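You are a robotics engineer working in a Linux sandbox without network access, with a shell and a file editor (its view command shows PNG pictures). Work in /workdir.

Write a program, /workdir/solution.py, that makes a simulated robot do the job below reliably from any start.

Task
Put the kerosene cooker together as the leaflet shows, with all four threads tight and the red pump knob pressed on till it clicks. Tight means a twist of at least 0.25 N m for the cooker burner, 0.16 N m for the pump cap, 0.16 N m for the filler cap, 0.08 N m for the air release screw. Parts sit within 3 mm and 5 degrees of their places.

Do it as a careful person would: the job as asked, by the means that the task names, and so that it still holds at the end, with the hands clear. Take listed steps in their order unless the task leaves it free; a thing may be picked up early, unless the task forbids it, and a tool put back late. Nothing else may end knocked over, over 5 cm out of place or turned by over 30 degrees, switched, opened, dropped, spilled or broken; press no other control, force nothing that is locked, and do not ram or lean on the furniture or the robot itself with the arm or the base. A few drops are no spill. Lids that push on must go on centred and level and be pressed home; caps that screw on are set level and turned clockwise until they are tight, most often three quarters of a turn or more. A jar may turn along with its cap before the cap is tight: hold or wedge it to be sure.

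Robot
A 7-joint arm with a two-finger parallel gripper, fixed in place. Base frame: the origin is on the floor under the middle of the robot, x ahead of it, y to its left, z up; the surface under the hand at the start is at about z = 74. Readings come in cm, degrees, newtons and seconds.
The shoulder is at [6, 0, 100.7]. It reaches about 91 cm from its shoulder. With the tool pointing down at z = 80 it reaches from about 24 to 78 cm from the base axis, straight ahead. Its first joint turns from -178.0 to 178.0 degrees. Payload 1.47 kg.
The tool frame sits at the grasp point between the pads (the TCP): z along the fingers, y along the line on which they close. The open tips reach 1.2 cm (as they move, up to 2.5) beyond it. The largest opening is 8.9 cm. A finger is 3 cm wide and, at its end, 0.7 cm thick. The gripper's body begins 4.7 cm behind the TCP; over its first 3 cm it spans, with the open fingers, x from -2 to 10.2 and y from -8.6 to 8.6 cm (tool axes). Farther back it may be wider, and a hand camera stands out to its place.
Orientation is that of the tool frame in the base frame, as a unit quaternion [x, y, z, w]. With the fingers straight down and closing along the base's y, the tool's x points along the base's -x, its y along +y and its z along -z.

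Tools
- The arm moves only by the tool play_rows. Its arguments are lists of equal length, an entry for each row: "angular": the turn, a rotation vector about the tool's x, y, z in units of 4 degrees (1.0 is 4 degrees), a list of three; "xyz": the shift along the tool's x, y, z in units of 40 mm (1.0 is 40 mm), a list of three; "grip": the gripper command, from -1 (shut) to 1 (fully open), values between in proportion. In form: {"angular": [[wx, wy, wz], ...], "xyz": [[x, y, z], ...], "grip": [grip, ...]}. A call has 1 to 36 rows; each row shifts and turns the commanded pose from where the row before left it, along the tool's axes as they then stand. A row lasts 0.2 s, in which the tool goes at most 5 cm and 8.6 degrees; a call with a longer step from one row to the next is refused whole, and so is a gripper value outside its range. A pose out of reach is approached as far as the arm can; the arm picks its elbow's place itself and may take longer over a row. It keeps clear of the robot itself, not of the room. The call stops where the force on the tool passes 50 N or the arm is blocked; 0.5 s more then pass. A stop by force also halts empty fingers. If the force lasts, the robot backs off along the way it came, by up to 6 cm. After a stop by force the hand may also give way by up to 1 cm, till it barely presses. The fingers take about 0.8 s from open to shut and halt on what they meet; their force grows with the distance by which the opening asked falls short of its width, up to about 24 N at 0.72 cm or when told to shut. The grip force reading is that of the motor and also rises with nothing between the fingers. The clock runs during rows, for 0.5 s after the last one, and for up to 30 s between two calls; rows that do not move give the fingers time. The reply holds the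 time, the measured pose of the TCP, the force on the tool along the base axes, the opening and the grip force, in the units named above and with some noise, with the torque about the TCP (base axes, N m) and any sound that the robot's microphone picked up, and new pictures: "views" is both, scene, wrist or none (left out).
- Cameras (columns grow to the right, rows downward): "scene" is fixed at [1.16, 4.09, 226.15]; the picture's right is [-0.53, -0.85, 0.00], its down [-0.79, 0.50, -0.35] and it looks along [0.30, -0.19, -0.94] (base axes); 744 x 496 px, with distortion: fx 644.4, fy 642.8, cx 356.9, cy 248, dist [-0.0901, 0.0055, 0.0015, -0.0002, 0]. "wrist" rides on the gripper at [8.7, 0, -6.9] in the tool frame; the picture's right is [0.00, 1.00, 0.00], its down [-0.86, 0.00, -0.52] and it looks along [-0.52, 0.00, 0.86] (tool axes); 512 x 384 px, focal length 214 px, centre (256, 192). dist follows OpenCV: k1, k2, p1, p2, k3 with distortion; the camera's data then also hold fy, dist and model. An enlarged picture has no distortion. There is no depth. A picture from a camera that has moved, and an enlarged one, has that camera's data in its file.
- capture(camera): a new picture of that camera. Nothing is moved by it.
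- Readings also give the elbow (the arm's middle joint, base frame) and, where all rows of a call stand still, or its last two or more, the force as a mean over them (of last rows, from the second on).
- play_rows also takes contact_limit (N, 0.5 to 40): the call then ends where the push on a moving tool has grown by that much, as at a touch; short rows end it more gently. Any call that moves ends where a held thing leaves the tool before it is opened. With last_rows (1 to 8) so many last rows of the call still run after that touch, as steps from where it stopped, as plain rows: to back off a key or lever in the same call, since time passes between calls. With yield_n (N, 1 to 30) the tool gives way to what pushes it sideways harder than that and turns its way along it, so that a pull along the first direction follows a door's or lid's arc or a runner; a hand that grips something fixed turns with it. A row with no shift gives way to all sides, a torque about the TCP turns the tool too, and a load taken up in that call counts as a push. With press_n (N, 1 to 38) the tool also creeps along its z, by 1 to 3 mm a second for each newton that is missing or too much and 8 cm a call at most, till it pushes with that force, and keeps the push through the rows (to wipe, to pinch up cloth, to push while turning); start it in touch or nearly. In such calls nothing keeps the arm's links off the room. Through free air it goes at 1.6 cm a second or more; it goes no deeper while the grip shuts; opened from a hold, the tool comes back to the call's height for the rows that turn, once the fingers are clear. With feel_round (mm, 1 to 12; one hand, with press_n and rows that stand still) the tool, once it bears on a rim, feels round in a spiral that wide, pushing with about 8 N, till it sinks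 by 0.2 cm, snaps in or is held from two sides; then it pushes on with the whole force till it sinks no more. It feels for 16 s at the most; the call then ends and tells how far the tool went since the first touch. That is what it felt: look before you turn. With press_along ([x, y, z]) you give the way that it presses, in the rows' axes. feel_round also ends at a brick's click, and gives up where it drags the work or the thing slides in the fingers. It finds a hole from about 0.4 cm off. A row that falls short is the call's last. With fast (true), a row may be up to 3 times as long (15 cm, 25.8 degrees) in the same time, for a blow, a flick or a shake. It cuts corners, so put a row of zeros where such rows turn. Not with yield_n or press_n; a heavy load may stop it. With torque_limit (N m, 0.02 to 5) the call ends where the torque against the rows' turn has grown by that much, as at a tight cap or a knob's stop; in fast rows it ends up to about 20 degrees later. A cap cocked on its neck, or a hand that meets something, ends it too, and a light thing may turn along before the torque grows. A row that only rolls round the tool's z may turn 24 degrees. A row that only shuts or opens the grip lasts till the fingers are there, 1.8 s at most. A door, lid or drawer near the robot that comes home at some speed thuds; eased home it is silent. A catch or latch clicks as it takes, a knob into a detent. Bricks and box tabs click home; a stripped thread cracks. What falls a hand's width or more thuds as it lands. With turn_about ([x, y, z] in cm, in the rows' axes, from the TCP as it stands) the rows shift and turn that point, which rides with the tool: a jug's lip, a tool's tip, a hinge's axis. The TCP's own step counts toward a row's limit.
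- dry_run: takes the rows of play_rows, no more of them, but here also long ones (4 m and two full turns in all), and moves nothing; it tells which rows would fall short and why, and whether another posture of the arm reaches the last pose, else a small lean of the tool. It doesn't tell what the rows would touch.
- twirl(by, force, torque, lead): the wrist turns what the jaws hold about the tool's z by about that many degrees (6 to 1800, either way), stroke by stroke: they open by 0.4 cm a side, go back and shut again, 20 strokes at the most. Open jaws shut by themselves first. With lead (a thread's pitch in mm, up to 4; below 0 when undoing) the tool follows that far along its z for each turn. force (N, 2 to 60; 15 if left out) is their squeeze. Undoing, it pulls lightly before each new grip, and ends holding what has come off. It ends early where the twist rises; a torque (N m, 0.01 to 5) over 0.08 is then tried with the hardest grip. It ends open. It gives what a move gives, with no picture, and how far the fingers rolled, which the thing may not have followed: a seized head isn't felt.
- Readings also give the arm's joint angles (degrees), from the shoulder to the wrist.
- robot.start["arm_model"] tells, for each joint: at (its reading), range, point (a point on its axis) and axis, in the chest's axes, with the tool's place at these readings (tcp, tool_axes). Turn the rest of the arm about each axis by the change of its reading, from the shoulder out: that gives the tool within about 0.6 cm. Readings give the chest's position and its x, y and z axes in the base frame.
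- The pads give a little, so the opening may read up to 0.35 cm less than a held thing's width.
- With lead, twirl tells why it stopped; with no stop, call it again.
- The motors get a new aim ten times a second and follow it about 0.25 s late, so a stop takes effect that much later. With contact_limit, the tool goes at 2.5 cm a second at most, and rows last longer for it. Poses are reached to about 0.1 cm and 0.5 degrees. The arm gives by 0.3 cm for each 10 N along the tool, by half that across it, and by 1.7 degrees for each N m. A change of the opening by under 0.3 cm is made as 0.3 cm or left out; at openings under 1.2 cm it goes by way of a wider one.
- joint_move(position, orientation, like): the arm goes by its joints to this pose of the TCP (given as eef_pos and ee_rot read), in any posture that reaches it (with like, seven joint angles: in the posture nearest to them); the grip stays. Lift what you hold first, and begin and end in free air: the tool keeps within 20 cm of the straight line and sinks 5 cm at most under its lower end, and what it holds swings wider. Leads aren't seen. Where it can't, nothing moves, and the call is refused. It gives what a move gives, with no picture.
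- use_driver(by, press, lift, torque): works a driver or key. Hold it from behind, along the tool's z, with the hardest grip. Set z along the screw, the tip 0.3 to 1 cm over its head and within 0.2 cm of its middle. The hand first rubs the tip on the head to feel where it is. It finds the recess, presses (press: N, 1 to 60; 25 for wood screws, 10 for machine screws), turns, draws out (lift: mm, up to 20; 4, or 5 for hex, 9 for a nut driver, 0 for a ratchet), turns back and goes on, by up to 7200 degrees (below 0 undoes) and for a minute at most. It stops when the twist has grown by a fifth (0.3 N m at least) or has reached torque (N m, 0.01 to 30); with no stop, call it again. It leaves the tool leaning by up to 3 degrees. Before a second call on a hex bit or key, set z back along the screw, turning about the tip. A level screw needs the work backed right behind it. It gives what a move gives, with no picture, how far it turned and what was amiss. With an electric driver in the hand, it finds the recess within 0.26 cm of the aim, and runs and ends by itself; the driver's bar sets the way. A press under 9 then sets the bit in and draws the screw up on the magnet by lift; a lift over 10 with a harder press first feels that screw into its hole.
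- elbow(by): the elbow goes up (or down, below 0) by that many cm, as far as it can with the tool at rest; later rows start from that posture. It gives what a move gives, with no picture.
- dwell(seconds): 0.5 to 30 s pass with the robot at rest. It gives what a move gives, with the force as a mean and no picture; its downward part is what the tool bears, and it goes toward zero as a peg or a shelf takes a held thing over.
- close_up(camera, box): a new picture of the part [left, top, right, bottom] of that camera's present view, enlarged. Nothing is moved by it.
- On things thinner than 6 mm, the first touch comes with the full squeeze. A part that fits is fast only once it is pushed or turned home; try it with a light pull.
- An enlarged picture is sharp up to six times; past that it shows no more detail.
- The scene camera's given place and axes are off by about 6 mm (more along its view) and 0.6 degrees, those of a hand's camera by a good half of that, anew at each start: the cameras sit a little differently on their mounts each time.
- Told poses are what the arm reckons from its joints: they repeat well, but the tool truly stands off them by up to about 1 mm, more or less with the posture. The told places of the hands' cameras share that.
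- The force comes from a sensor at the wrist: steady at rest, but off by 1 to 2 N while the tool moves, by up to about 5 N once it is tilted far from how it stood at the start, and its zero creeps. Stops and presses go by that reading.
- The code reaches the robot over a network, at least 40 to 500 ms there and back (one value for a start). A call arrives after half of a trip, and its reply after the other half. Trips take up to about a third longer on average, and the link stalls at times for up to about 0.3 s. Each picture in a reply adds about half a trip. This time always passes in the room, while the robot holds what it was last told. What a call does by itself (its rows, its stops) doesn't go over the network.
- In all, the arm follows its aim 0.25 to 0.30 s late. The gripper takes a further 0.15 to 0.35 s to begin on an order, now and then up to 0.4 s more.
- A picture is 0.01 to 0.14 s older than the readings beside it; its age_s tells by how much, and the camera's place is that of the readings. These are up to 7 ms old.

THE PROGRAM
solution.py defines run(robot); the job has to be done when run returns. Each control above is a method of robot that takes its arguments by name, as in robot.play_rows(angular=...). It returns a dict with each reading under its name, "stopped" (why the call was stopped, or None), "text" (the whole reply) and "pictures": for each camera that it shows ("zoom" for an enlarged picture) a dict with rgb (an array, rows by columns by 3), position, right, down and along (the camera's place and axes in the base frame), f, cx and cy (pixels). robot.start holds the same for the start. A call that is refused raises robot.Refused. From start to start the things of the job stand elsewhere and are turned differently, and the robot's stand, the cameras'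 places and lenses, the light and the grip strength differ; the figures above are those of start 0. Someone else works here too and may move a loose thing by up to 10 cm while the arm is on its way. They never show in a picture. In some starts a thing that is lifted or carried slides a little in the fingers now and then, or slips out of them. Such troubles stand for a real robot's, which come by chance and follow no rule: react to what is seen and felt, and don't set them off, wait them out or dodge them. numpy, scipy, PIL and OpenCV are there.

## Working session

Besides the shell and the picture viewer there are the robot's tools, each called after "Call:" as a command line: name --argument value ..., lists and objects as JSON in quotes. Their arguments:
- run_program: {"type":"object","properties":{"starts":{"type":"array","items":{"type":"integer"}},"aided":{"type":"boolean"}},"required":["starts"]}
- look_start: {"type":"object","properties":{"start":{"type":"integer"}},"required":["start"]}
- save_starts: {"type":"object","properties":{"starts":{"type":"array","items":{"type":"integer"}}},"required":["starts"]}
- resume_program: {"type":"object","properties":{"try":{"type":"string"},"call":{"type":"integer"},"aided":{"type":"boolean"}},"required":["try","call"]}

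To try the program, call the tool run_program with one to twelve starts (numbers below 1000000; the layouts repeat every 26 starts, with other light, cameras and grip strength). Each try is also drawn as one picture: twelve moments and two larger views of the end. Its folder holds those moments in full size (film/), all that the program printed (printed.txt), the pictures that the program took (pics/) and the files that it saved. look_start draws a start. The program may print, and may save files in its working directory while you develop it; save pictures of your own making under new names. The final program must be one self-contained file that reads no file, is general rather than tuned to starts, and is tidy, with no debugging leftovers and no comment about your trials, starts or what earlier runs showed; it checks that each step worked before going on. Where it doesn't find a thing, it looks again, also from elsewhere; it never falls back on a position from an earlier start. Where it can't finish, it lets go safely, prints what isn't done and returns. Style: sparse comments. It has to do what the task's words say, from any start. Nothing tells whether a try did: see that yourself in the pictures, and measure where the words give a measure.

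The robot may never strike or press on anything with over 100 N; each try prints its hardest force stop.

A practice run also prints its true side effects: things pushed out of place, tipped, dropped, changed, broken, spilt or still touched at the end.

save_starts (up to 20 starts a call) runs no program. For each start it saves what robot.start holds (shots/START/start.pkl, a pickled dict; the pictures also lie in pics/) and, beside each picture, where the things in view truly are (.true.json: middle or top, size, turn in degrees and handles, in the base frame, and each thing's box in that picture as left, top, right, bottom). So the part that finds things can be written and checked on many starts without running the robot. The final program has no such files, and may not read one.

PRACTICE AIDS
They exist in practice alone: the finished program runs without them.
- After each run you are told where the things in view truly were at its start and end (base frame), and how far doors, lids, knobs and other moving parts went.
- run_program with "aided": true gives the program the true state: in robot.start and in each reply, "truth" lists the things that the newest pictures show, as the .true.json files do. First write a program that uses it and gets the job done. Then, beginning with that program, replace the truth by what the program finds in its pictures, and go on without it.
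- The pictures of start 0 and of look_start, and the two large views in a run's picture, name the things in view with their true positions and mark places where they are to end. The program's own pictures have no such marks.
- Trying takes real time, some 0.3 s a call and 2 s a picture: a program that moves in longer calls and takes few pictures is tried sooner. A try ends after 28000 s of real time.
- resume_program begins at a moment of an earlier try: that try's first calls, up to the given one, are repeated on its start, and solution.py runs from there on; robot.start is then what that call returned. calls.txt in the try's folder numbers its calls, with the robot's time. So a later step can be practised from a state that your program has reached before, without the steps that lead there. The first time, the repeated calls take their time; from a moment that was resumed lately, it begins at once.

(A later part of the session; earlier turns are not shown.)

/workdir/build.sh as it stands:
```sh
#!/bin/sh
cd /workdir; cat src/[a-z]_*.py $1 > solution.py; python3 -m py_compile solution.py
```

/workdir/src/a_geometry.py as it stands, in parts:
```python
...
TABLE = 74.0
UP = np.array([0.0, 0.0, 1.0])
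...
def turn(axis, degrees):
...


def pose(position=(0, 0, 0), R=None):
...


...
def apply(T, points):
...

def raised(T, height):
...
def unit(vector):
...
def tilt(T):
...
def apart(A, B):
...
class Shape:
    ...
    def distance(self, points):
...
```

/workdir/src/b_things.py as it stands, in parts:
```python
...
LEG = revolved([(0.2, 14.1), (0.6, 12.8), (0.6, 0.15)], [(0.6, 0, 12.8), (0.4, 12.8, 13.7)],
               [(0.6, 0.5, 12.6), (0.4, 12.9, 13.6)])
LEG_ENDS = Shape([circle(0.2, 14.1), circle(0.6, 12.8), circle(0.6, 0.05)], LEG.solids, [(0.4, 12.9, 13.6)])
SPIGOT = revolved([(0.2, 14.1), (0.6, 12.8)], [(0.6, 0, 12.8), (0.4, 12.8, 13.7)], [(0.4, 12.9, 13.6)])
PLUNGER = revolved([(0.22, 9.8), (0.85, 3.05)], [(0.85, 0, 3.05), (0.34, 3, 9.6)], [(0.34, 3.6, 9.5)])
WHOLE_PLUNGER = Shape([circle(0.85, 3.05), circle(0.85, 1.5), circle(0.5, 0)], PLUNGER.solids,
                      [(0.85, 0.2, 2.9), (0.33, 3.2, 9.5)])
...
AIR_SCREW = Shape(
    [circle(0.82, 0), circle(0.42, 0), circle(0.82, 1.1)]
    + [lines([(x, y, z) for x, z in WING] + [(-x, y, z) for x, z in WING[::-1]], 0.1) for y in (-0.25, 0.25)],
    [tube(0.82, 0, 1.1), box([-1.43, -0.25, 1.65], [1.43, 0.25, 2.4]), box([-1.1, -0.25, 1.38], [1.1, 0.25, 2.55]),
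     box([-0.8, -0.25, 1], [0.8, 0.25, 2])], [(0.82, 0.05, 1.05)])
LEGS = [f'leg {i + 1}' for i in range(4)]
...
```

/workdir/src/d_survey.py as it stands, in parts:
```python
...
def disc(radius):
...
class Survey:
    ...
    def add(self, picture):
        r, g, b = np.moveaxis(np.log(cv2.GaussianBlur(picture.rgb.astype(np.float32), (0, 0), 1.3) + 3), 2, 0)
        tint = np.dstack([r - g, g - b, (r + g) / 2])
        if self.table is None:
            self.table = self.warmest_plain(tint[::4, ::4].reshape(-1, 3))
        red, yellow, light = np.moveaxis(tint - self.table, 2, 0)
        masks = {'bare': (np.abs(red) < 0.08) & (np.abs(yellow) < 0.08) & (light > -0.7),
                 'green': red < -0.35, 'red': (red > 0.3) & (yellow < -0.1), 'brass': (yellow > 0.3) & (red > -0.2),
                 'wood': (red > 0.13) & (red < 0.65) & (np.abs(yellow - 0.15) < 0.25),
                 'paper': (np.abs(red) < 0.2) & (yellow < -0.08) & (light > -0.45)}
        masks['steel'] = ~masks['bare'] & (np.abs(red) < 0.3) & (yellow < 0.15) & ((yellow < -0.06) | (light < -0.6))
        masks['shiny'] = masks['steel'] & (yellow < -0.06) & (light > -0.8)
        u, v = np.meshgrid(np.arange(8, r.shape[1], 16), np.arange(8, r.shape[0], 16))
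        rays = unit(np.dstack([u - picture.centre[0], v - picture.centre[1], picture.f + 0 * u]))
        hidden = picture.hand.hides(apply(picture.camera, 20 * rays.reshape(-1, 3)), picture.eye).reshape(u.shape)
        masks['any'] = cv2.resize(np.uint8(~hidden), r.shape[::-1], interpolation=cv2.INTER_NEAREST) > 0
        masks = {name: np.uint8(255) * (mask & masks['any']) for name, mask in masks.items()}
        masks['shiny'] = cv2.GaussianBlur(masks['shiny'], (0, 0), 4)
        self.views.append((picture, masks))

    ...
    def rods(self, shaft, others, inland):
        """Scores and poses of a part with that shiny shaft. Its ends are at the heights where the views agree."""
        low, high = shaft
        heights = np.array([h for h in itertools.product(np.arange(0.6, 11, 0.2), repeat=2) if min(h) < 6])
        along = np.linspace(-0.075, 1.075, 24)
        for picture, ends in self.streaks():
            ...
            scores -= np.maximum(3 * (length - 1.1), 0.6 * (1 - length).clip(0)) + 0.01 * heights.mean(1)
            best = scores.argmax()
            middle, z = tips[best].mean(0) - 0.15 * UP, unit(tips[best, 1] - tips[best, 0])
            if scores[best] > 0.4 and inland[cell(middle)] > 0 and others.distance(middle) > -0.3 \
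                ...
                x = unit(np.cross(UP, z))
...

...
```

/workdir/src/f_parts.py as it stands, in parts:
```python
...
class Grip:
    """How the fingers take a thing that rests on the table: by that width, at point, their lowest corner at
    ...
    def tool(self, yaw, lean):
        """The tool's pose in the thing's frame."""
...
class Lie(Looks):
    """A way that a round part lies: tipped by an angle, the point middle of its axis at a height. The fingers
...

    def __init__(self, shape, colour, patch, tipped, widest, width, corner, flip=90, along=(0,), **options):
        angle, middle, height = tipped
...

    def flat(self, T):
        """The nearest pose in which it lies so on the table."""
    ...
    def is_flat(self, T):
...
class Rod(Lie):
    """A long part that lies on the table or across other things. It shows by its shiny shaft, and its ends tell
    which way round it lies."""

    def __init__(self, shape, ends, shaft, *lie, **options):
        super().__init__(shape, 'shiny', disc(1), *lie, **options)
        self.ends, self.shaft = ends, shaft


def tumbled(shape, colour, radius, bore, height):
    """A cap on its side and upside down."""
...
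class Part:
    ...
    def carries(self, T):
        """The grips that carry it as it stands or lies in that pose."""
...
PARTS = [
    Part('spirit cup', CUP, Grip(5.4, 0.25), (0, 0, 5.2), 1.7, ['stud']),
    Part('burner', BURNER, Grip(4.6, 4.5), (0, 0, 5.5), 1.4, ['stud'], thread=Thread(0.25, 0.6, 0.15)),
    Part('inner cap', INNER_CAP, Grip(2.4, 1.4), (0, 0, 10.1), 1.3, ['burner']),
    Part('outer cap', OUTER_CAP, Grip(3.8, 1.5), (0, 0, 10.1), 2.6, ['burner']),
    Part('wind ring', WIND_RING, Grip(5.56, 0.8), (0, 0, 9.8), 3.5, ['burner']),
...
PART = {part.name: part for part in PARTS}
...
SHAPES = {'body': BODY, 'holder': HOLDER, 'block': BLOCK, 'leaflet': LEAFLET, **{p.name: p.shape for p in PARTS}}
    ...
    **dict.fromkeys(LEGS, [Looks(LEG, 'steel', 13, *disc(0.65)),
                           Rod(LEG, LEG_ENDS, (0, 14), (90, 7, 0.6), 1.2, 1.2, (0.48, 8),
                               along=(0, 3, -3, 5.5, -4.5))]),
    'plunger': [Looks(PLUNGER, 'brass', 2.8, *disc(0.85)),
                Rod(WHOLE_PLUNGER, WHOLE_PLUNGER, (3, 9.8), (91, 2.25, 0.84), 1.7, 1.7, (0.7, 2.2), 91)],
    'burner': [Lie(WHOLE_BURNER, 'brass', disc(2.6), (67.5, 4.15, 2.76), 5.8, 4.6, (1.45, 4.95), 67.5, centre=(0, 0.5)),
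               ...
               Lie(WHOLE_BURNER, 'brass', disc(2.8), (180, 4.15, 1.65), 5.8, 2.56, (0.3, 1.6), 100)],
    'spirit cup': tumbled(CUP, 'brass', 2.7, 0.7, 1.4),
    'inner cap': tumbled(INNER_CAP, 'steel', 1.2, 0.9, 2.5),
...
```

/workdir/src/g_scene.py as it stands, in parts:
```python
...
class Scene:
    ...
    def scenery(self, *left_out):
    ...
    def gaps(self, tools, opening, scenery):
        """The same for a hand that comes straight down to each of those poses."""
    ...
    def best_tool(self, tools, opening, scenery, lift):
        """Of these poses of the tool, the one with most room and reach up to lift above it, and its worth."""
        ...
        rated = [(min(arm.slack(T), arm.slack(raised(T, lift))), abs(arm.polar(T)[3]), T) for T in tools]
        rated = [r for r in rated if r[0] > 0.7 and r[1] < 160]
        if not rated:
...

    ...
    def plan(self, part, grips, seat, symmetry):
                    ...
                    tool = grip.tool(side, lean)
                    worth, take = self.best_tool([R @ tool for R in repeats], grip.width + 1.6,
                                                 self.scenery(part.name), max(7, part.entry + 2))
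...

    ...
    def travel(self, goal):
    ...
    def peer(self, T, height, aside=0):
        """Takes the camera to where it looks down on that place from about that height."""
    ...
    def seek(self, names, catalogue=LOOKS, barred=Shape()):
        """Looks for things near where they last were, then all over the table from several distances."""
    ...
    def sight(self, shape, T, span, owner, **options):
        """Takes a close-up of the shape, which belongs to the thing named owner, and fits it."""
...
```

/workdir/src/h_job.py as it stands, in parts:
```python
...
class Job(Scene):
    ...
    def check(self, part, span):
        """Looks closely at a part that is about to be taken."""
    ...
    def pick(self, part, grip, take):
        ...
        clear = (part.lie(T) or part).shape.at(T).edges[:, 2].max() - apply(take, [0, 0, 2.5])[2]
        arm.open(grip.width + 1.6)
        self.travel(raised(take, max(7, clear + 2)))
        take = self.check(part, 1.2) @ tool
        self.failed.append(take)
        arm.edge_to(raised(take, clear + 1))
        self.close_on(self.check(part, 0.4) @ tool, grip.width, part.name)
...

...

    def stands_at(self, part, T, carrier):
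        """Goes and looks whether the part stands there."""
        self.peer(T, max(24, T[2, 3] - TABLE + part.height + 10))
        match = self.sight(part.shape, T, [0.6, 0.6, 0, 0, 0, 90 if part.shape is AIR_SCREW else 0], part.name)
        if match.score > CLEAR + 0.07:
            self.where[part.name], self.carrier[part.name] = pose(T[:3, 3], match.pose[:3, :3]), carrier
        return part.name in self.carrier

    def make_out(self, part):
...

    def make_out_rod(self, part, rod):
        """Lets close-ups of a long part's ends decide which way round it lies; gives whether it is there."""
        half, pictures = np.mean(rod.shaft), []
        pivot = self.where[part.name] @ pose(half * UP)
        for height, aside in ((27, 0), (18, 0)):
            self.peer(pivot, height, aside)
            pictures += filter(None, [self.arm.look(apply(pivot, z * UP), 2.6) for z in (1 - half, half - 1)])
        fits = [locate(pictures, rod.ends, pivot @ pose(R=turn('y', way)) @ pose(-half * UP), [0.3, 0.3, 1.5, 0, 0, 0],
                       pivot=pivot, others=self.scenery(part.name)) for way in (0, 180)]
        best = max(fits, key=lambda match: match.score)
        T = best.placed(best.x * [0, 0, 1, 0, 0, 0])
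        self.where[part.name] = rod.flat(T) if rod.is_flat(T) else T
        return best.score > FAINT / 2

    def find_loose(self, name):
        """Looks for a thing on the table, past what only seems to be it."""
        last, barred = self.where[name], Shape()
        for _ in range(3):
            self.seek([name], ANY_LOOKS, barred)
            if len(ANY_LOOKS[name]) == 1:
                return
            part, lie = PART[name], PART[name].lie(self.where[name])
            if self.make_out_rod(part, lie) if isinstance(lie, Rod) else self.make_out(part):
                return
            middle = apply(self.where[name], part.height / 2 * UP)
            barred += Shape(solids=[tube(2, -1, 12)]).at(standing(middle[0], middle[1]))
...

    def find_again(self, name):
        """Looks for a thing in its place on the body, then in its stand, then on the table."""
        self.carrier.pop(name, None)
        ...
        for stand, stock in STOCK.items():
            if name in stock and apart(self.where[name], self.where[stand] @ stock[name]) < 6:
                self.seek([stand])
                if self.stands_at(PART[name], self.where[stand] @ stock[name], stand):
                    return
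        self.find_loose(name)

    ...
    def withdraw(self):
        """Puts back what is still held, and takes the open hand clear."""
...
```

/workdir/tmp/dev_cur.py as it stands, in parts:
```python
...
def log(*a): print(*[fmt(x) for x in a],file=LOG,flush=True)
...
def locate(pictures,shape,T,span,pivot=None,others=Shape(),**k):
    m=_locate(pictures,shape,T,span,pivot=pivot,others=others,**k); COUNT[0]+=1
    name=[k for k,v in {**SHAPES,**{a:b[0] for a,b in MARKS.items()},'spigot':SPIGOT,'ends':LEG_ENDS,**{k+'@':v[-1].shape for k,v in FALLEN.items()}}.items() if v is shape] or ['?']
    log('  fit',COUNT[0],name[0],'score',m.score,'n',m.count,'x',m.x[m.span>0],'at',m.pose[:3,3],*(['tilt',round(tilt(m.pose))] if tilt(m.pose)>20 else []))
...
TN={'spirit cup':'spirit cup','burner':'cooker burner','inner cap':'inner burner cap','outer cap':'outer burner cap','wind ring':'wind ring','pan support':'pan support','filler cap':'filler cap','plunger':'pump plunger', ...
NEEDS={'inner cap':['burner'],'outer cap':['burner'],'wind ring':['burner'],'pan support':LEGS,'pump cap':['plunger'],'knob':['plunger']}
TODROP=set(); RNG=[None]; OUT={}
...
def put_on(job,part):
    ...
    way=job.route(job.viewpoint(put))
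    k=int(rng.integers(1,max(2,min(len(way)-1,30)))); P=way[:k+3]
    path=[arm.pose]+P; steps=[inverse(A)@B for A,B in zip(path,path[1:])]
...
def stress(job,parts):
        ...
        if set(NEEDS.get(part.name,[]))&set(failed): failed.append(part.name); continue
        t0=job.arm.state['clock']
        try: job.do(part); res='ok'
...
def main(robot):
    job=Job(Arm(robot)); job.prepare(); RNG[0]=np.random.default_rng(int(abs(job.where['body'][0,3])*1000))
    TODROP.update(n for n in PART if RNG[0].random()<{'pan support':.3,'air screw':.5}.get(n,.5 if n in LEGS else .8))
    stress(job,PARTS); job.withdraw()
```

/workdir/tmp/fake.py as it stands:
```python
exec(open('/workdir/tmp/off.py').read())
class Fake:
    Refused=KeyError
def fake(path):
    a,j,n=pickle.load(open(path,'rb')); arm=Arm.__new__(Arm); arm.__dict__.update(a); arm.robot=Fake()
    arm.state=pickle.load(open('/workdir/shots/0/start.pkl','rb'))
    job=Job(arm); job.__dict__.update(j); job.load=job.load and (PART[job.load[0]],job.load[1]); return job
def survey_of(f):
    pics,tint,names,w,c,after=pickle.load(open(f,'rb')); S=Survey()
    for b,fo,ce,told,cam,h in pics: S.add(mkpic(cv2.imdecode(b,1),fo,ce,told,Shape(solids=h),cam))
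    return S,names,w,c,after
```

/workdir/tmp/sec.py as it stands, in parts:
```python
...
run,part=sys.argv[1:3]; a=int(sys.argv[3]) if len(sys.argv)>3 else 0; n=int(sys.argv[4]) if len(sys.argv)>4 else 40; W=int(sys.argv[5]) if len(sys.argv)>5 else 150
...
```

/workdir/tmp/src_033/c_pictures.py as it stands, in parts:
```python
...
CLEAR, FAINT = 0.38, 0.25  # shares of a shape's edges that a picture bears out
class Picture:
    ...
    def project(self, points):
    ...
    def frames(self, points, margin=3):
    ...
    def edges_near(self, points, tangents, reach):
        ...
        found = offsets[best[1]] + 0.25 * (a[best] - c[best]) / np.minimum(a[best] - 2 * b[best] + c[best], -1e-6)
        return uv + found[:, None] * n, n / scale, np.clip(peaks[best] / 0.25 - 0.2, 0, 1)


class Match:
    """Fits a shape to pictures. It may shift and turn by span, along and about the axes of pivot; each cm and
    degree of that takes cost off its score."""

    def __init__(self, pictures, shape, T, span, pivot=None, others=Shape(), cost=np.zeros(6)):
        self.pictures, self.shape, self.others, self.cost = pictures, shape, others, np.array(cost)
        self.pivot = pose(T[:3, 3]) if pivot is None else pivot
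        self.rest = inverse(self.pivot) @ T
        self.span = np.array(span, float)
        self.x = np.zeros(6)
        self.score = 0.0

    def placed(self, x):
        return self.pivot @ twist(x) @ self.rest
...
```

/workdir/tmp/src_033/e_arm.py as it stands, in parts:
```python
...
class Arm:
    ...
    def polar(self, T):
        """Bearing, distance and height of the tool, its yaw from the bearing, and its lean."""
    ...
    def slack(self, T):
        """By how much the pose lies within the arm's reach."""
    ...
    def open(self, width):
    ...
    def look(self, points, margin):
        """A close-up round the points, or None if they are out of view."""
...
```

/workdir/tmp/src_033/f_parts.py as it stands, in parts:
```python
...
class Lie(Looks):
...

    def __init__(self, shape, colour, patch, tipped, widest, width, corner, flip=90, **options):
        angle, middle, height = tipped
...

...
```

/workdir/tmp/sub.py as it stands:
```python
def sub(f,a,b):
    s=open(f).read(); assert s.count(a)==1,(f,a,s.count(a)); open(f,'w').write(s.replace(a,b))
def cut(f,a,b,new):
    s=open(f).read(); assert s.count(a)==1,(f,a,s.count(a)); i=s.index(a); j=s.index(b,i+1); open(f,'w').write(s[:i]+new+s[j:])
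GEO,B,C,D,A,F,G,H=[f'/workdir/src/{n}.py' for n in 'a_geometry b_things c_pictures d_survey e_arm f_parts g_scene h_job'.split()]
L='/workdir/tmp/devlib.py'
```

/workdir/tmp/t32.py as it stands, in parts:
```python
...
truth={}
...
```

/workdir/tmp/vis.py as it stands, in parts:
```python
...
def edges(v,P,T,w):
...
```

```bash
cd /workdir && cat > tmp/t33.py <<'E'
exec(open('/workdir/tmp/fake.py').read())
def show(f,name):
    job=fake(f); part=PART[name]; here=job.where[name]; sc=job.scenery(name)
    for grip in part.carries(here):
        for lean in grip.leans+(-34,-42):
            for op in (1.6,.8):
                tools=[here@pose(R=turn('z',a))@grip.tool(0,lean) for a in range(0,360,15)]
                g=job.gaps(tools,grip.width+op,sc); ok=np.array([job.arm.slack(T)>.7 and abs(job.arm.polar(T)[3])<160 for T in tools])
                g[~ok]=-9; i=g.argmax()
                print(lean,op,round(g[i],2),round(job.arm.polar(tools[i])[3]),end=' | ')
            print()
show('runs/044_start15/s0301.pkl' if os.path.exists('runs/044_start15/s0301.pkl') else 'runs/044_start15/s0300.pkl','inner cap'); show('runs/044_start13/s0333.pkl','inner cap')
E
python3 tmp/t33.py; python3 tmp/mont.py tmp/m.png 4 360 runs/044_start15/f0{39,40,41,46}_0*jpg runs/044_start13/f0{34,35,36}_0*jpg runs/044_start13/drop_innercap.png
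```

```text
0 1.6 -0.31 -105 | 0 0.8 0.01 -90 | 
8 1.6 -0.3 -105 | 8 0.8 0.06 -105 | 
15 1.6 -0.29 -105 | 15 0.8 0.03 -105 | 
22 1.6 -0.26 -90 | 22 0.8 0.09 -90 | 
28 1.6 -0.4 -75 | 28 0.8 -0.14 -60 | 
34 1.6 -0.45 -45 | 34 0.8 -0.26 -15 | 
-8 1.6 -0.4 -90 | -8 0.8 -0.25 -75 | 
-16 1.6 -0.38 135 | -16 0.8 -0.24 135 | 
-24 1.6 -0.4 135 | -24 0.8 -0.22 135 | 
42 1.6 -0.53 -46 | 42 0.8 -0.39 -46 | 
-34 1.6 -0.45 135 | -34 0.8 -0.31 135 | 
-42 1.6 -0.53 134 | -42 0.8 -0.37 134 | 
0 1.6 -0.52 -15 | 0 0.8 -0.59 -105 | 
8 1.6 -0.65 -15 | 8 0.8 -0.52 75 | 
15 1.6 -0.65 -90 | 15 0.8 -0.68 -45 | 
22 1.6 -0.65 -45 | 22 0.8 -0.67 -45 | 
28 1.6 -0.62 -60 | 28 0.8 -0.66 -45 | 
34 1.6 -0.6 -76 | 34 0.8 -0.69 -150 | 
-8 1.6 -0.53 -15 | -8 0.8 -0.52 -105 | 
-16 1.6 -0.65 90 | -16 0.8 -0.67 -45 | 
-24 1.6 -0.65 90 | -24 0.8 -0.64 135 | 
42 1.6 -0.61 -46 | 42 0.8 -0.6 -151 | 
-34 1.6 -0.6 104 | -34 0.8 -0.69 30 | 
-42 1.6 -0.61 134 | -42 0.8 -0.6 29 | 
```

View /workdir/tmp/m.png

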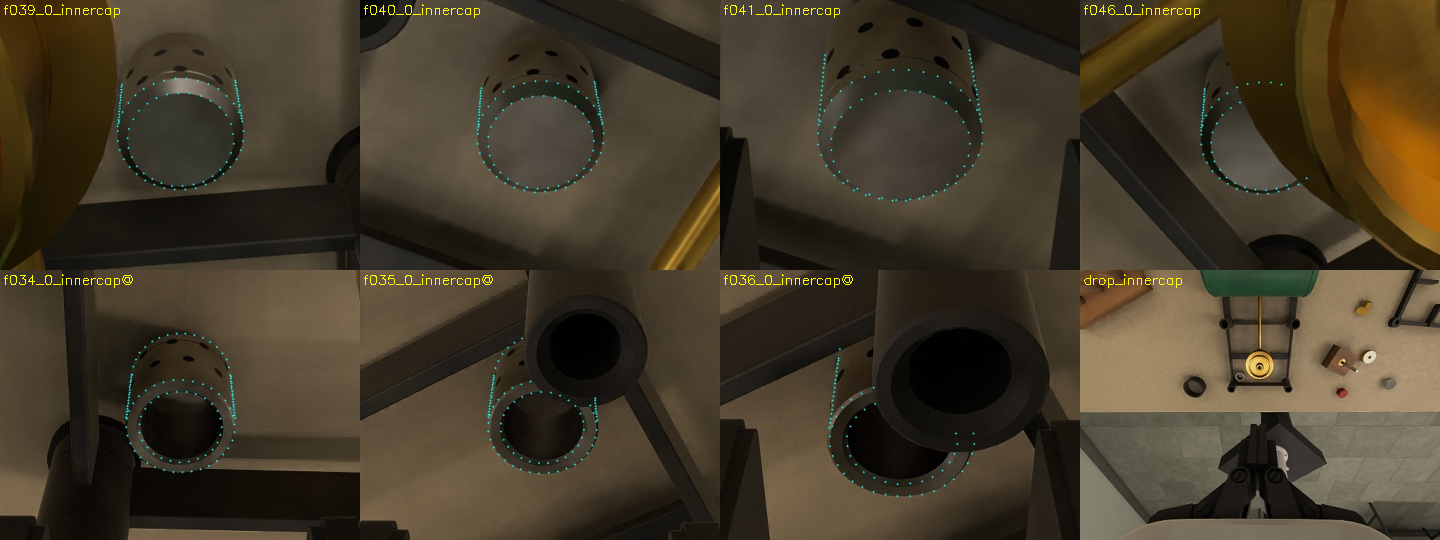

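```bash
cd /workdir && cat > tmp/e1.py <<'E'
exec(open('/workdir/tmp/sub.py').read())
sub(C,'''        return uv + found[:, None] * n, n / scale, np.clip(peaks[best] / 0.25 - 0.2, 0, 1)
''','''        return uv + found[:, None] * n, n / scale, np.clip(peaks[best] / 0.25 - 0.2, 0, 1)

    def shaft_end(self, T):
        """For a grey shaft that runs along T's z and ends near its origin: where it ends, and the width of its last
        centimetre as a share of the shaft's. None if there is no such end."""
        x, z = np.meshgrid(np.arange(-1, 1.01, 0.05), np.arange(-3.5, 2, 0.05))
        uv = self.project(apply(T, np.dstack([x, 0 * x, z]))).astype(np.float32)
        strip = np.log(cv2.remap(cv2.GaussianBlur(self.tone, (0, 0), 1.5), uv, None, cv2.INTER_LINEAR, None, 1))
        grey = strip[..., 2] - strip[..., 0]
        grey -= np.median(grey[:, [0, -1]])
        width = 0.05 * (grey > max(0.5 * np.percentile(grey[:30], 85), 0.03)).sum(1)
        end = 30 + np.argmax(width[30:] < 0.3)
        if end > 45 and 0.5 < (shaft := width[end - 45:end - 30].mean()) < 1.4:
            return z[end - 1, 0], width[end - 20:end - 5].mean() / shaft
        return None
''')
E
python3 tmp/e1.py; cat > tmp/t34.py <<'E'
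exec(open('/workdir/tmp/t32.py').read().split('def taper')[0])
out=[]
for k,(f,P,pv,span,o) in enumerate(sets):
    if len(P)<4: continue
    z=pv[:3,2]; x=unit(np.cross(UP,z)); pv=pose(pv[:3,3],np.c_[x,np.cross(z,x),z])
    r=[(w,*e) for j,w in enumerate((-1,1,-1,1)) if (e:=P[j].shaft_end(pv@pose(R=turn('y',90-90*w))@pose(7.05*UP)))]
    if not r: out.append(f'{k}:none' if k in truth else f'({k})'); continue
    w,e,t=np.array(r).T; v=np.mean(w*(.85-t))
    s=f"{k}:{len(r)}/{v*truth.get(k,1):.2f}/{np.median(w*e):.1f}"
    if k not in truth: out.append('('+s+')')
    elif len(r)<4 or v*truth[k]<.11 or abs(np.median(w*e))>.4: out.append(s)
print(' '.join(out))
E
python3 tmp/t34.py
```

```text
(0) (1) (2) (3:2/0.14/0.0) 4:2/0.10/0.0 5:3/0.24/-0.0 (6) 7:3/0.23/0.1 (8) (9) (13) (14:4/0.22/0.0) 16:4/0.02/0.0 (20) 21:3/0.09/1.0 (22:1/-0.35/0.9) (23:1/0.17/-0.7) 28:4/0.06/-0.2 33:4/0.07/-0.5 43:3/0.23/0.0 49:3/0.22/0.1 51:4/0.11/-0.0 65:3/0.26/0.1 77:none
```

```bash
cd /workdir && cat > tmp/e2.py <<'E'
exec(open('/workdir/tmp/sub.py').read())
cut(B,'LEG_ENDS = ','SPIGOT = ','')
sub(L,",'ends':LEG_ENDS","")
sub(D,"""        masks['shiny'] = cv2.GaussianBlur(masks['shiny'], (0, 0), 4)
""","""        thin = cv2.morphologyEx(cv2.medianBlur(masks['shiny'], 5), cv2.MORPH_TOPHAT, np.ones((45, 45)))
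        masks['shiny'] = cv2.GaussianBlur(thin, (0, 0), 4)
""")
sub(D,'''        """Scores and poses of a part with that shiny shaft. Its ends are at the heights where the views agree."""
        low, high = shaft
        heights = np.array([h for h in itertools.product(np.arange(0.6, 11, 0.2), repeat=2) if min(h) < 6])
''','''        """Scores and poses of a part with that shiny shaft. Its ends are at the heights where the views agree: on the
        table, or propped up by other things."""
        low, high = shaft
        heights = np.array([(a, b) for a, b in itertools.product(np.arange(0.7, 11, 0.2), repeat=2)
                            if min(a, b) < 6 and abs(a - b) < 0.68 * (high - low)])
''')
sub(D,'''            best = scores.argmax()
''','''            ranked = np.argsort(-scores)[:200]
            best = max(0, *ranked[others.distance(points[ranked]).min(1) < 1.1 + low], 0, key=scores.__getitem__)
''')
sub(F,'''    """A long part that lies on the table or across other things. It shows by its shiny shaft, and its ends tell
    which way round it lies."""

    def __init__(self, shape, ends, shaft, *lie, **options):
        super().__init__(shape, 'shiny', disc(1), *lie, **options)
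        self.ends, self.shaft = ends, shaft
''','''    """A long part that lies on the table or across other things, and shows by its shiny shaft. It can also be
    carried by that shaft's width, at the places along."""

    def __init__(self, shape, shaft, width, along, *lie):
        super().__init__(shape, 'shiny', disc(1), *lie)
        self.shaft = shaft
        self.carries += [Grip(width, 0.12, (0, s), (90, -90), self.rest) for s in along]
''')
sub(F,"flip=90, along=(0,), **options):","flip=90, **options):")
sub(F,'''        self.carries = [Grip(widest, max(0.12, height - 0.9), (0, s), (90, -90), rest) for s in along] \\
            if self.spin else [Grip(width, z + 0.2, rest=rest)]
''','''        self.carries = [Grip(widest, max(0.12, height - 0.9), (0, 0), (90, -90), rest) if self.spin
                        else Grip(width, z + 0.2, rest=rest)]
''')
sub(F,'''                           Rod(LEG, LEG_ENDS, (0, 14), (90, 7, 0.6), 1.2, 1.2, (0.48, 8),
                               along=(0, 3, -3, 5.5, -4.5))]),''','''                           Rod(LEG, (0, 14.1), 1.2, (3, -3, 5.5, -4.5), (90, 7, 0.6), 1.2, 1.2, (0.48, 8))]),''')
sub(F,"Rod(WHOLE_PLUNGER, WHOLE_PLUNGER, (3, 9.8), (91,","Rod(WHOLE_PLUNGER, (3, 9.8), 0.68, (-3, -6), (91,")
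sub(F,'''    'spirit cup': tumbled(''','''    'air screw': [Lie(AIR_SCREW, 'brass', disc(1.2), (90, 2.05, 0.83), 2.96, 2.96, (0.7, 2), 80, centre=(0, 0.7))],
    'spirit cup': tumbled(''')
cut(H,'    def make_out_rod(','    def find_loose','''    def make_out_rod(self, part, rod):
        """Lets close-ups of a long part's ends decide which way round it lies; gives whether it is there."""
        half, pictures = np.mean(rod.shaft), []
        middle = self.where[part.name] @ pose(half * UP)
        ways = [middle @ pose(R=turn('y', angle)) for angle in (0, 180)]
        for height in (27, 18):
            self.peer(middle, height)
            pictures += filter(None, [self.arm.look(apply(way, (half - 1) * UP), 2.6) for way in ways])
        if part.shape is LEG:
            ends = [(sign, *end) for p in pictures for sign, way in zip((1, -1), ways)
                    if p.frames(apply(way, half * UP)) and (end := p.shaft_end(way @ pose(half * UP)))]
            if len(ends) < 2:
                return False
            sign, beyond, taper = np.transpose(ends)
            T = pose(np.median(sign * beyond) * middle[:3, 2]) @ ways[int(sign @ (taper - 0.85) > 0)] @ pose(-half * UP)
        else:
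            best = max((locate(pictures, rod.shape, way @ pose(-half * UP), [0.4, 0.4, 1.5, 0, 0, 0], pivot=way,
                               others=self.scenery(part.name)) for way in ways), key=lambda match: match.score)
            if best.score < FAINT:
                return False
            T = best.pose
        self.where[part.name] = rod.flat(T) if rod.is_flat(T) else T
        return True

''')
sub(H,'''        arm.open(grip.width + 1.6)
        self.travel(raised(take, max(7, clear + 2)))
        take = self.check(part, 1.2) @ tool
        self.failed.append(take)
''','''        arm.open(max(grip.width + np.array([1.6, 1.2, 0.8]),
                     key=lambda opening: min(self.gaps([take], opening, self.scenery(part.name))[0], 0.2)))
        self.failed.append(take)
        self.travel(raised(take, max(7, clear + 2)))
        take = self.check(part, 1.2) @ tool
''')
sub(G,"self.best_tool([R @ tool for R in repeats], grip.width + 1.6,","self.best_tool([R @ tool for R in repeats], grip.width + 1.2,")
sub(G,"rated = [r for r in rated if r[0] > 0.7 and r[1] < 160]","rated = [(slack, yaw, T) for slack, yaw, T in rated if slack > 0.7 and yaw < 160 and tilt(T) > 133]")
sub(H,'''    def stands_at(self, part, T, carrier):
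        """Goes and looks whether the part stands there."""
        self.peer(T, max(24, T[2, 3] - TABLE + part.height + 10))
        match = self.sight(part.shape, T, [0.6, 0.6, 0, 0, 0, 90 if part.shape is AIR_SCREW else 0], part.name)
        if match.score > CLEAR + 0.07:
            self.where[part.name], self.carrier[part.name] = pose(T[:3, 3], match.pose[:3, :3]), carrier
        return part.name in self.carrier
''','''    def stands_at(self, part, T, carrier, span=0.6):
        """Goes and looks whether the part stands there."""
        self.peer(T, max(24, T[2, 3] - TABLE + part.height + 10))
        match = self.sight(part.shape, T, [span, span, 0, 0, 0, 90 if part.shape is AIR_SCREW else 0], part.name)
        if match.score > CLEAR + 0.07:
            self.where[part.name] = pose((T if carrier == 'body' else match.pose)[:3, 3], match.pose[:3, :3])
            self.carrier[part.name] = carrier
        return part.name in self.carrier
''')
E
python3 tmp/e2.py; python3 tmp/sec.py 044_start12 'plunger' 0 14 130; python3 tmp/sec.py 044_start14 'plunger' 0 22 130;  python3 tmp/sec.py 044_start17 'knob' 0 12 150
```

```text
DROP @ tilt 0 cz 8.9 gap 5.2 went 7 at [46.9,-30.5,82.9] inbody [30.0,-2.0]
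@: the @ is not where it was
!! #895 the @ is not where it was
-- note 922 missing [] {'@': [53.2,11.6,0,0]}
  fit 133 @ 0.11 n 192 x [1.05,-1.81] at [51.72,10.15,74.0]
-- note 954 missing [] {'@': [55.1,-2.8,0,0]}
  fit 134 @ 0.14 n 165 x [-1.9,1.82] at [57.06,-1.04,74.0]
-- note 986 missing [] {'@': [55.2,-2.8,0,0]}
  fit 135 @ 0.11 n 153 x [-0.22,1.55] at [56.73,-2.63,74.0]
@: the @ is not where it was
!! #992 the @ is not where it was
-- note 1019 missing [] {'@': [56.7,0.3,0,0]}
  fit 136 @ 0.12 n 175 x [1.66,0.75] at [57.43,-1.36,74.0]
-- note 1052 missing [] {'@': [53.2,11.3,0,0]}
DROP @ tilt 91 cz 0.8 gap 6.9 went 3 at [40.9,17.2,74.8] inbody [23.0,17.0]
@: the @ is not where it was
!! #3149 the @ is not where it was
-- note 3176 missing [] {'@': [44.7,13.7,-131,85]}
  fit 274 @@ 0.46 n 286 x [-0.14,0.49,0.08] at [44.73,13.86,74.67] tilt 85
  fit 275 @@ 0.31 n 290 x [-0.08,-0.07,0.08] at [35.0,22.17,75.26] tilt 95
-- free_spot @ [58.9,-5.6]
-- plan @ ((0,0),[23.0,40.0,77.0,-63.0,0.0])
  fit 276 @@ 0.63 n 113 x [0.16,0.02,0.06] at [44.7,13.86,74.88] tilt 91
  fit 277 @@ 0.57 n 104 x [-0.03,0.03,0.07] at [44.68,13.89,74.88] tilt 91
  fit 278 @@ 0.4 n 82 x [-0.1] at [58.9,-5.66,79.93] tilt 91
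  fit 279 @@ 0.39 n 82 x [-0.1,0.01,0.43] at [58.9,-5.66,79.93] tilt 91
  fit 280 @@ 0.35 n 82 x [0.11,-0.11,0.11,0.7] at [59.01,-5.68,80.01] tilt 90
 .3203 10r [56.68, -5.27, 76.56] F[0.2, 0.9, 0.2] o1.66 stopped in row 8: the force on the tool change']
-- note 3231 missing [] {'@': [58.7,-5.1,-97,100]}
  fit 281 @@ 0.52 n 263 x [-0.06,-0.85,-0.13] at [58.96,-5.02,75.36] tilt 100
  fit 282 @@ 0.22 n 232 x [-0.04,0.44,-0.37] at [46.46,-3.59,74.43] tilt 80
-- free_spot @ [58.9,-5.6]
-- plan @ ((0,0),[-5.0,51.0,78.0,-1.0,9.0])
  fit 283 @@ 0.42 n 118 x [0.55,-0.03,-0.65] at [59.35,-5.12,76.2] tilt 100
  fit 284 @@ 0.33 n 106 x [0.03,-0.01,-0.14] at [59.38,-5.13,76.2] tilt 100
@: the @ is not where it was
DROP @ tilt 180 cz 0.9 gap 2.8 went 22 at [43.3,30.3,74.9] inbody [-4.0,4.0]
@: the @ is not where it was
!! #1854 the @ is not where it was
  fit 234 @ 0.35 n 113 x [0.32,0.6] at [28.92,46.71,88.95]
-- note 1878 missing [] {'@': [43.3,30.3,0,180]}
  fit 235 @ 0.54 n 109 x [-0.06,-0.09] at [43.17,30.27,74.0]
  fit 236 @@ 0.3 n 147 x [0.8,0.41,-130.08] at [44.09,28.97,75.3] tilt 90
  fit 237 @@ 0.72 n 139 x [-0.01,-0.06] at [43.23,30.25,75.9] tilt 180
-- free_spot @ [53.7,5.0]
-- plan @ ((0,0),[39.0,47.0,77.0,-15.0,42.0])
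 .1888 5r [42.37, 29.85, 90.87] F[-0.5, 1.1, 1.5] o4.24 stopped in row 4: the force on the tool change']
@: stopped on the way (stopped in row 4: the force on the tool changed by as much as was asked)
```

```bash
cd /workdir && cat > tmp/e3.py <<'E'
exec(open('/workdir/tmp/sub.py').read())
sub(H,'''            if name in stock and apart(self.where[name], self.where[stand] @ stock[name]) < 6:
                self.seek([stand])
                if self.stands_at(PART[name], self.where[stand] @ stock[name], stand):
                    return
''','''            if name in stock and apart(self.where[name], self.where[stand] @ stock[name]) < 12:
                self.seek([stand])
                hole = self.where[stand] @ stock[name]
                top = raised(hole, SHAPES[stand].edges[:, 2].max() - stock[name][2, 3])
                if self.stands_at(PART[name], hole, stand) or self.stands_at(PART[name], top, stand, 2.5):
                    return
''')
sub(H,'"""Looks for a thing in its place on the body, then in its stand, then on the table."""','"""Looks for a thing in its place on the body, then in and on its stand, then on the table."""')
S='/workdir/tmp/stress.py'
sub(S,"k=int(rng.integers(1,max(2,min(len(way)-1,30))))","k=int(rng.integers(1,max(2,min(len(way)-1,16))))")
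sub(S,"""    TODROP.update(n for n in PART if RNG[0].random()<{'pan support':.3,'air screw':.5}.get(n,.5 if n in LEGS else .8))
    stress(job,PARTS); job.withdraw()""","""    TODROP.update([*LEGS[:3],'air screw','plunger'])
    Job.tighten=lambda s,p:None
    stress(job,[PART[n] for n in (*LEGS,'pan support','air screw','plunger')]); job.withdraw()
_rec2=Job.recover; T0=[0]
class GiveUp(Exception): pass
def rec2(s,t):
    if t and s.arm.state['clock']-T0[0]>450: raise GiveUp(str(t))
    _rec2(s,t)
Job.recover=rec2
_sw=Scene.sweep
def sw(s,*a):
    if a and s.arm.state['clock']-T0[0]>350: raise GiveUp('search')
    return _sw(s,*a)
Scene.sweep=sw""")
sub(S,"t0=job.arm.state['clock']","t0=T0[0]=job.arm.state['clock']")
sub(S,"'pan support':LEGS,","'pan support':LEGS,")
E
python3 tmp/e3.py; cat tmp/devlib.py tmp/stress.py > tmp/dev_cur.py; ./build.sh tmp/dev_cur.py; python3 -c "import solution"; timeout 500 python3 tmp/t25.py runs/044_start14/n3231_1.pkl | tail -1;  ls runs/044_start13/n1[0-2]*; for f in runs/044_start13/n11*; do python3 tmp/t25.py $f | tail -1; done
```

```text
[(np.float64(0.72), 92, [52.4, -4.3, 74.8]), (np.float64(0.72), 90, [52.5, -4.3, 74.8]), (np.float64(0.72), 99, [52.5, -4.3, 75.0])]
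runs/044_start13/n1002_1.pkl
runs/044_start13/n1119_1.pkl
runs/044_start13/n1161_1.pkl
runs/044_start13/n1202_1.pkl
runs/044_start13/n1244_1.pkl
[(np.float64(0.41), 90, [47.7, 8.7, 74.6]), (np.float64(0.76), 90, [50.4, 8.0, 74.6])]
[(np.float64(0.6), 90, [50.4, 7.9, 74.6])]
```

```bash
cd /workdir && cat > tmp/e4.py <<'E'
exec(open('/workdir/tmp/sub.py').read())
sub(D,'''            ranked = np.argsort(-scores)[:200]
            best = max(0, *ranked[others.distance(points[ranked]).min(1) < 1.1 + low], 0, key=scores.__getitem__)
''','''            ranked = np.argsort(-scores)[:200]
            whole = np.linspace(-low, high, 24)[:, None] / (high - low)
            props = others.distance(tips[ranked, :1] + (tips[ranked, 1:] - tips[ranked, :1]) * whole).min(1) < 1.2
            best = max([0, *ranked[props]], key=lambda i: scores[i] - 0.03 * (i > 0))
''')
E
python3 tmp/e4.py; ./build.sh tmp/dev_cur.py; for f in runs/044_start14/n3231_1.pkl runs/044_start1/n*_1.pkl; do :; done; python3 tmp/t25.py runs/044_start14/n3231_1.pkl | tail -1; python3 tmp/sec.py 044_start1 'leg 3' 0 5; python3 tmp/sec.py 044_start15 'leg 2' 0 5; python3 tmp/t25.py runs/033_start129/$(ls runs/033_start129 | grep '^n0[23].*_1.pkl' | head -1) | tail -1
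```

```text
[(np.float64(0.71), 90, [52.5, -4.3, 74.6]), (np.float64(0.71), 90, [52.5, -4.4, 74.5]), (np.float64(0.68), 90, [52.3, -4.3, 74.6])]
DROP @ tilt 103 cz 3.1 gap 1.4 went 4 at [66.7,10.1,77.1] inbody [-6.0,4.0]
@: the @ is not where it was
!! #1619 the @ is not where it was
-- note 1646 missing [] {'@': [67.2,16.7,-4,105]}
  fit 213 ends 0.18 n 124 x [-0.02,0.24,-0.17] at [67.19,16.77,79.07] tilt 105
DROP @ tilt 90 cz 1.3 gap 0.3 went 6 at [31.0,38.0,75.3] inbody [9.0,8.0]
@: the @ is not where it was
!! #1091 the @ is not where it was
-- note 1118 missing [] {'@': [36.2,42.6,-48,90]}
  fit 140 ends 0.35 n 124 x [-0.06,-0.07,-0.09] at [36.25,42.75,75.38] tilt 90
1 [[839.0, 620.0], [976.0, 756.0]]
```

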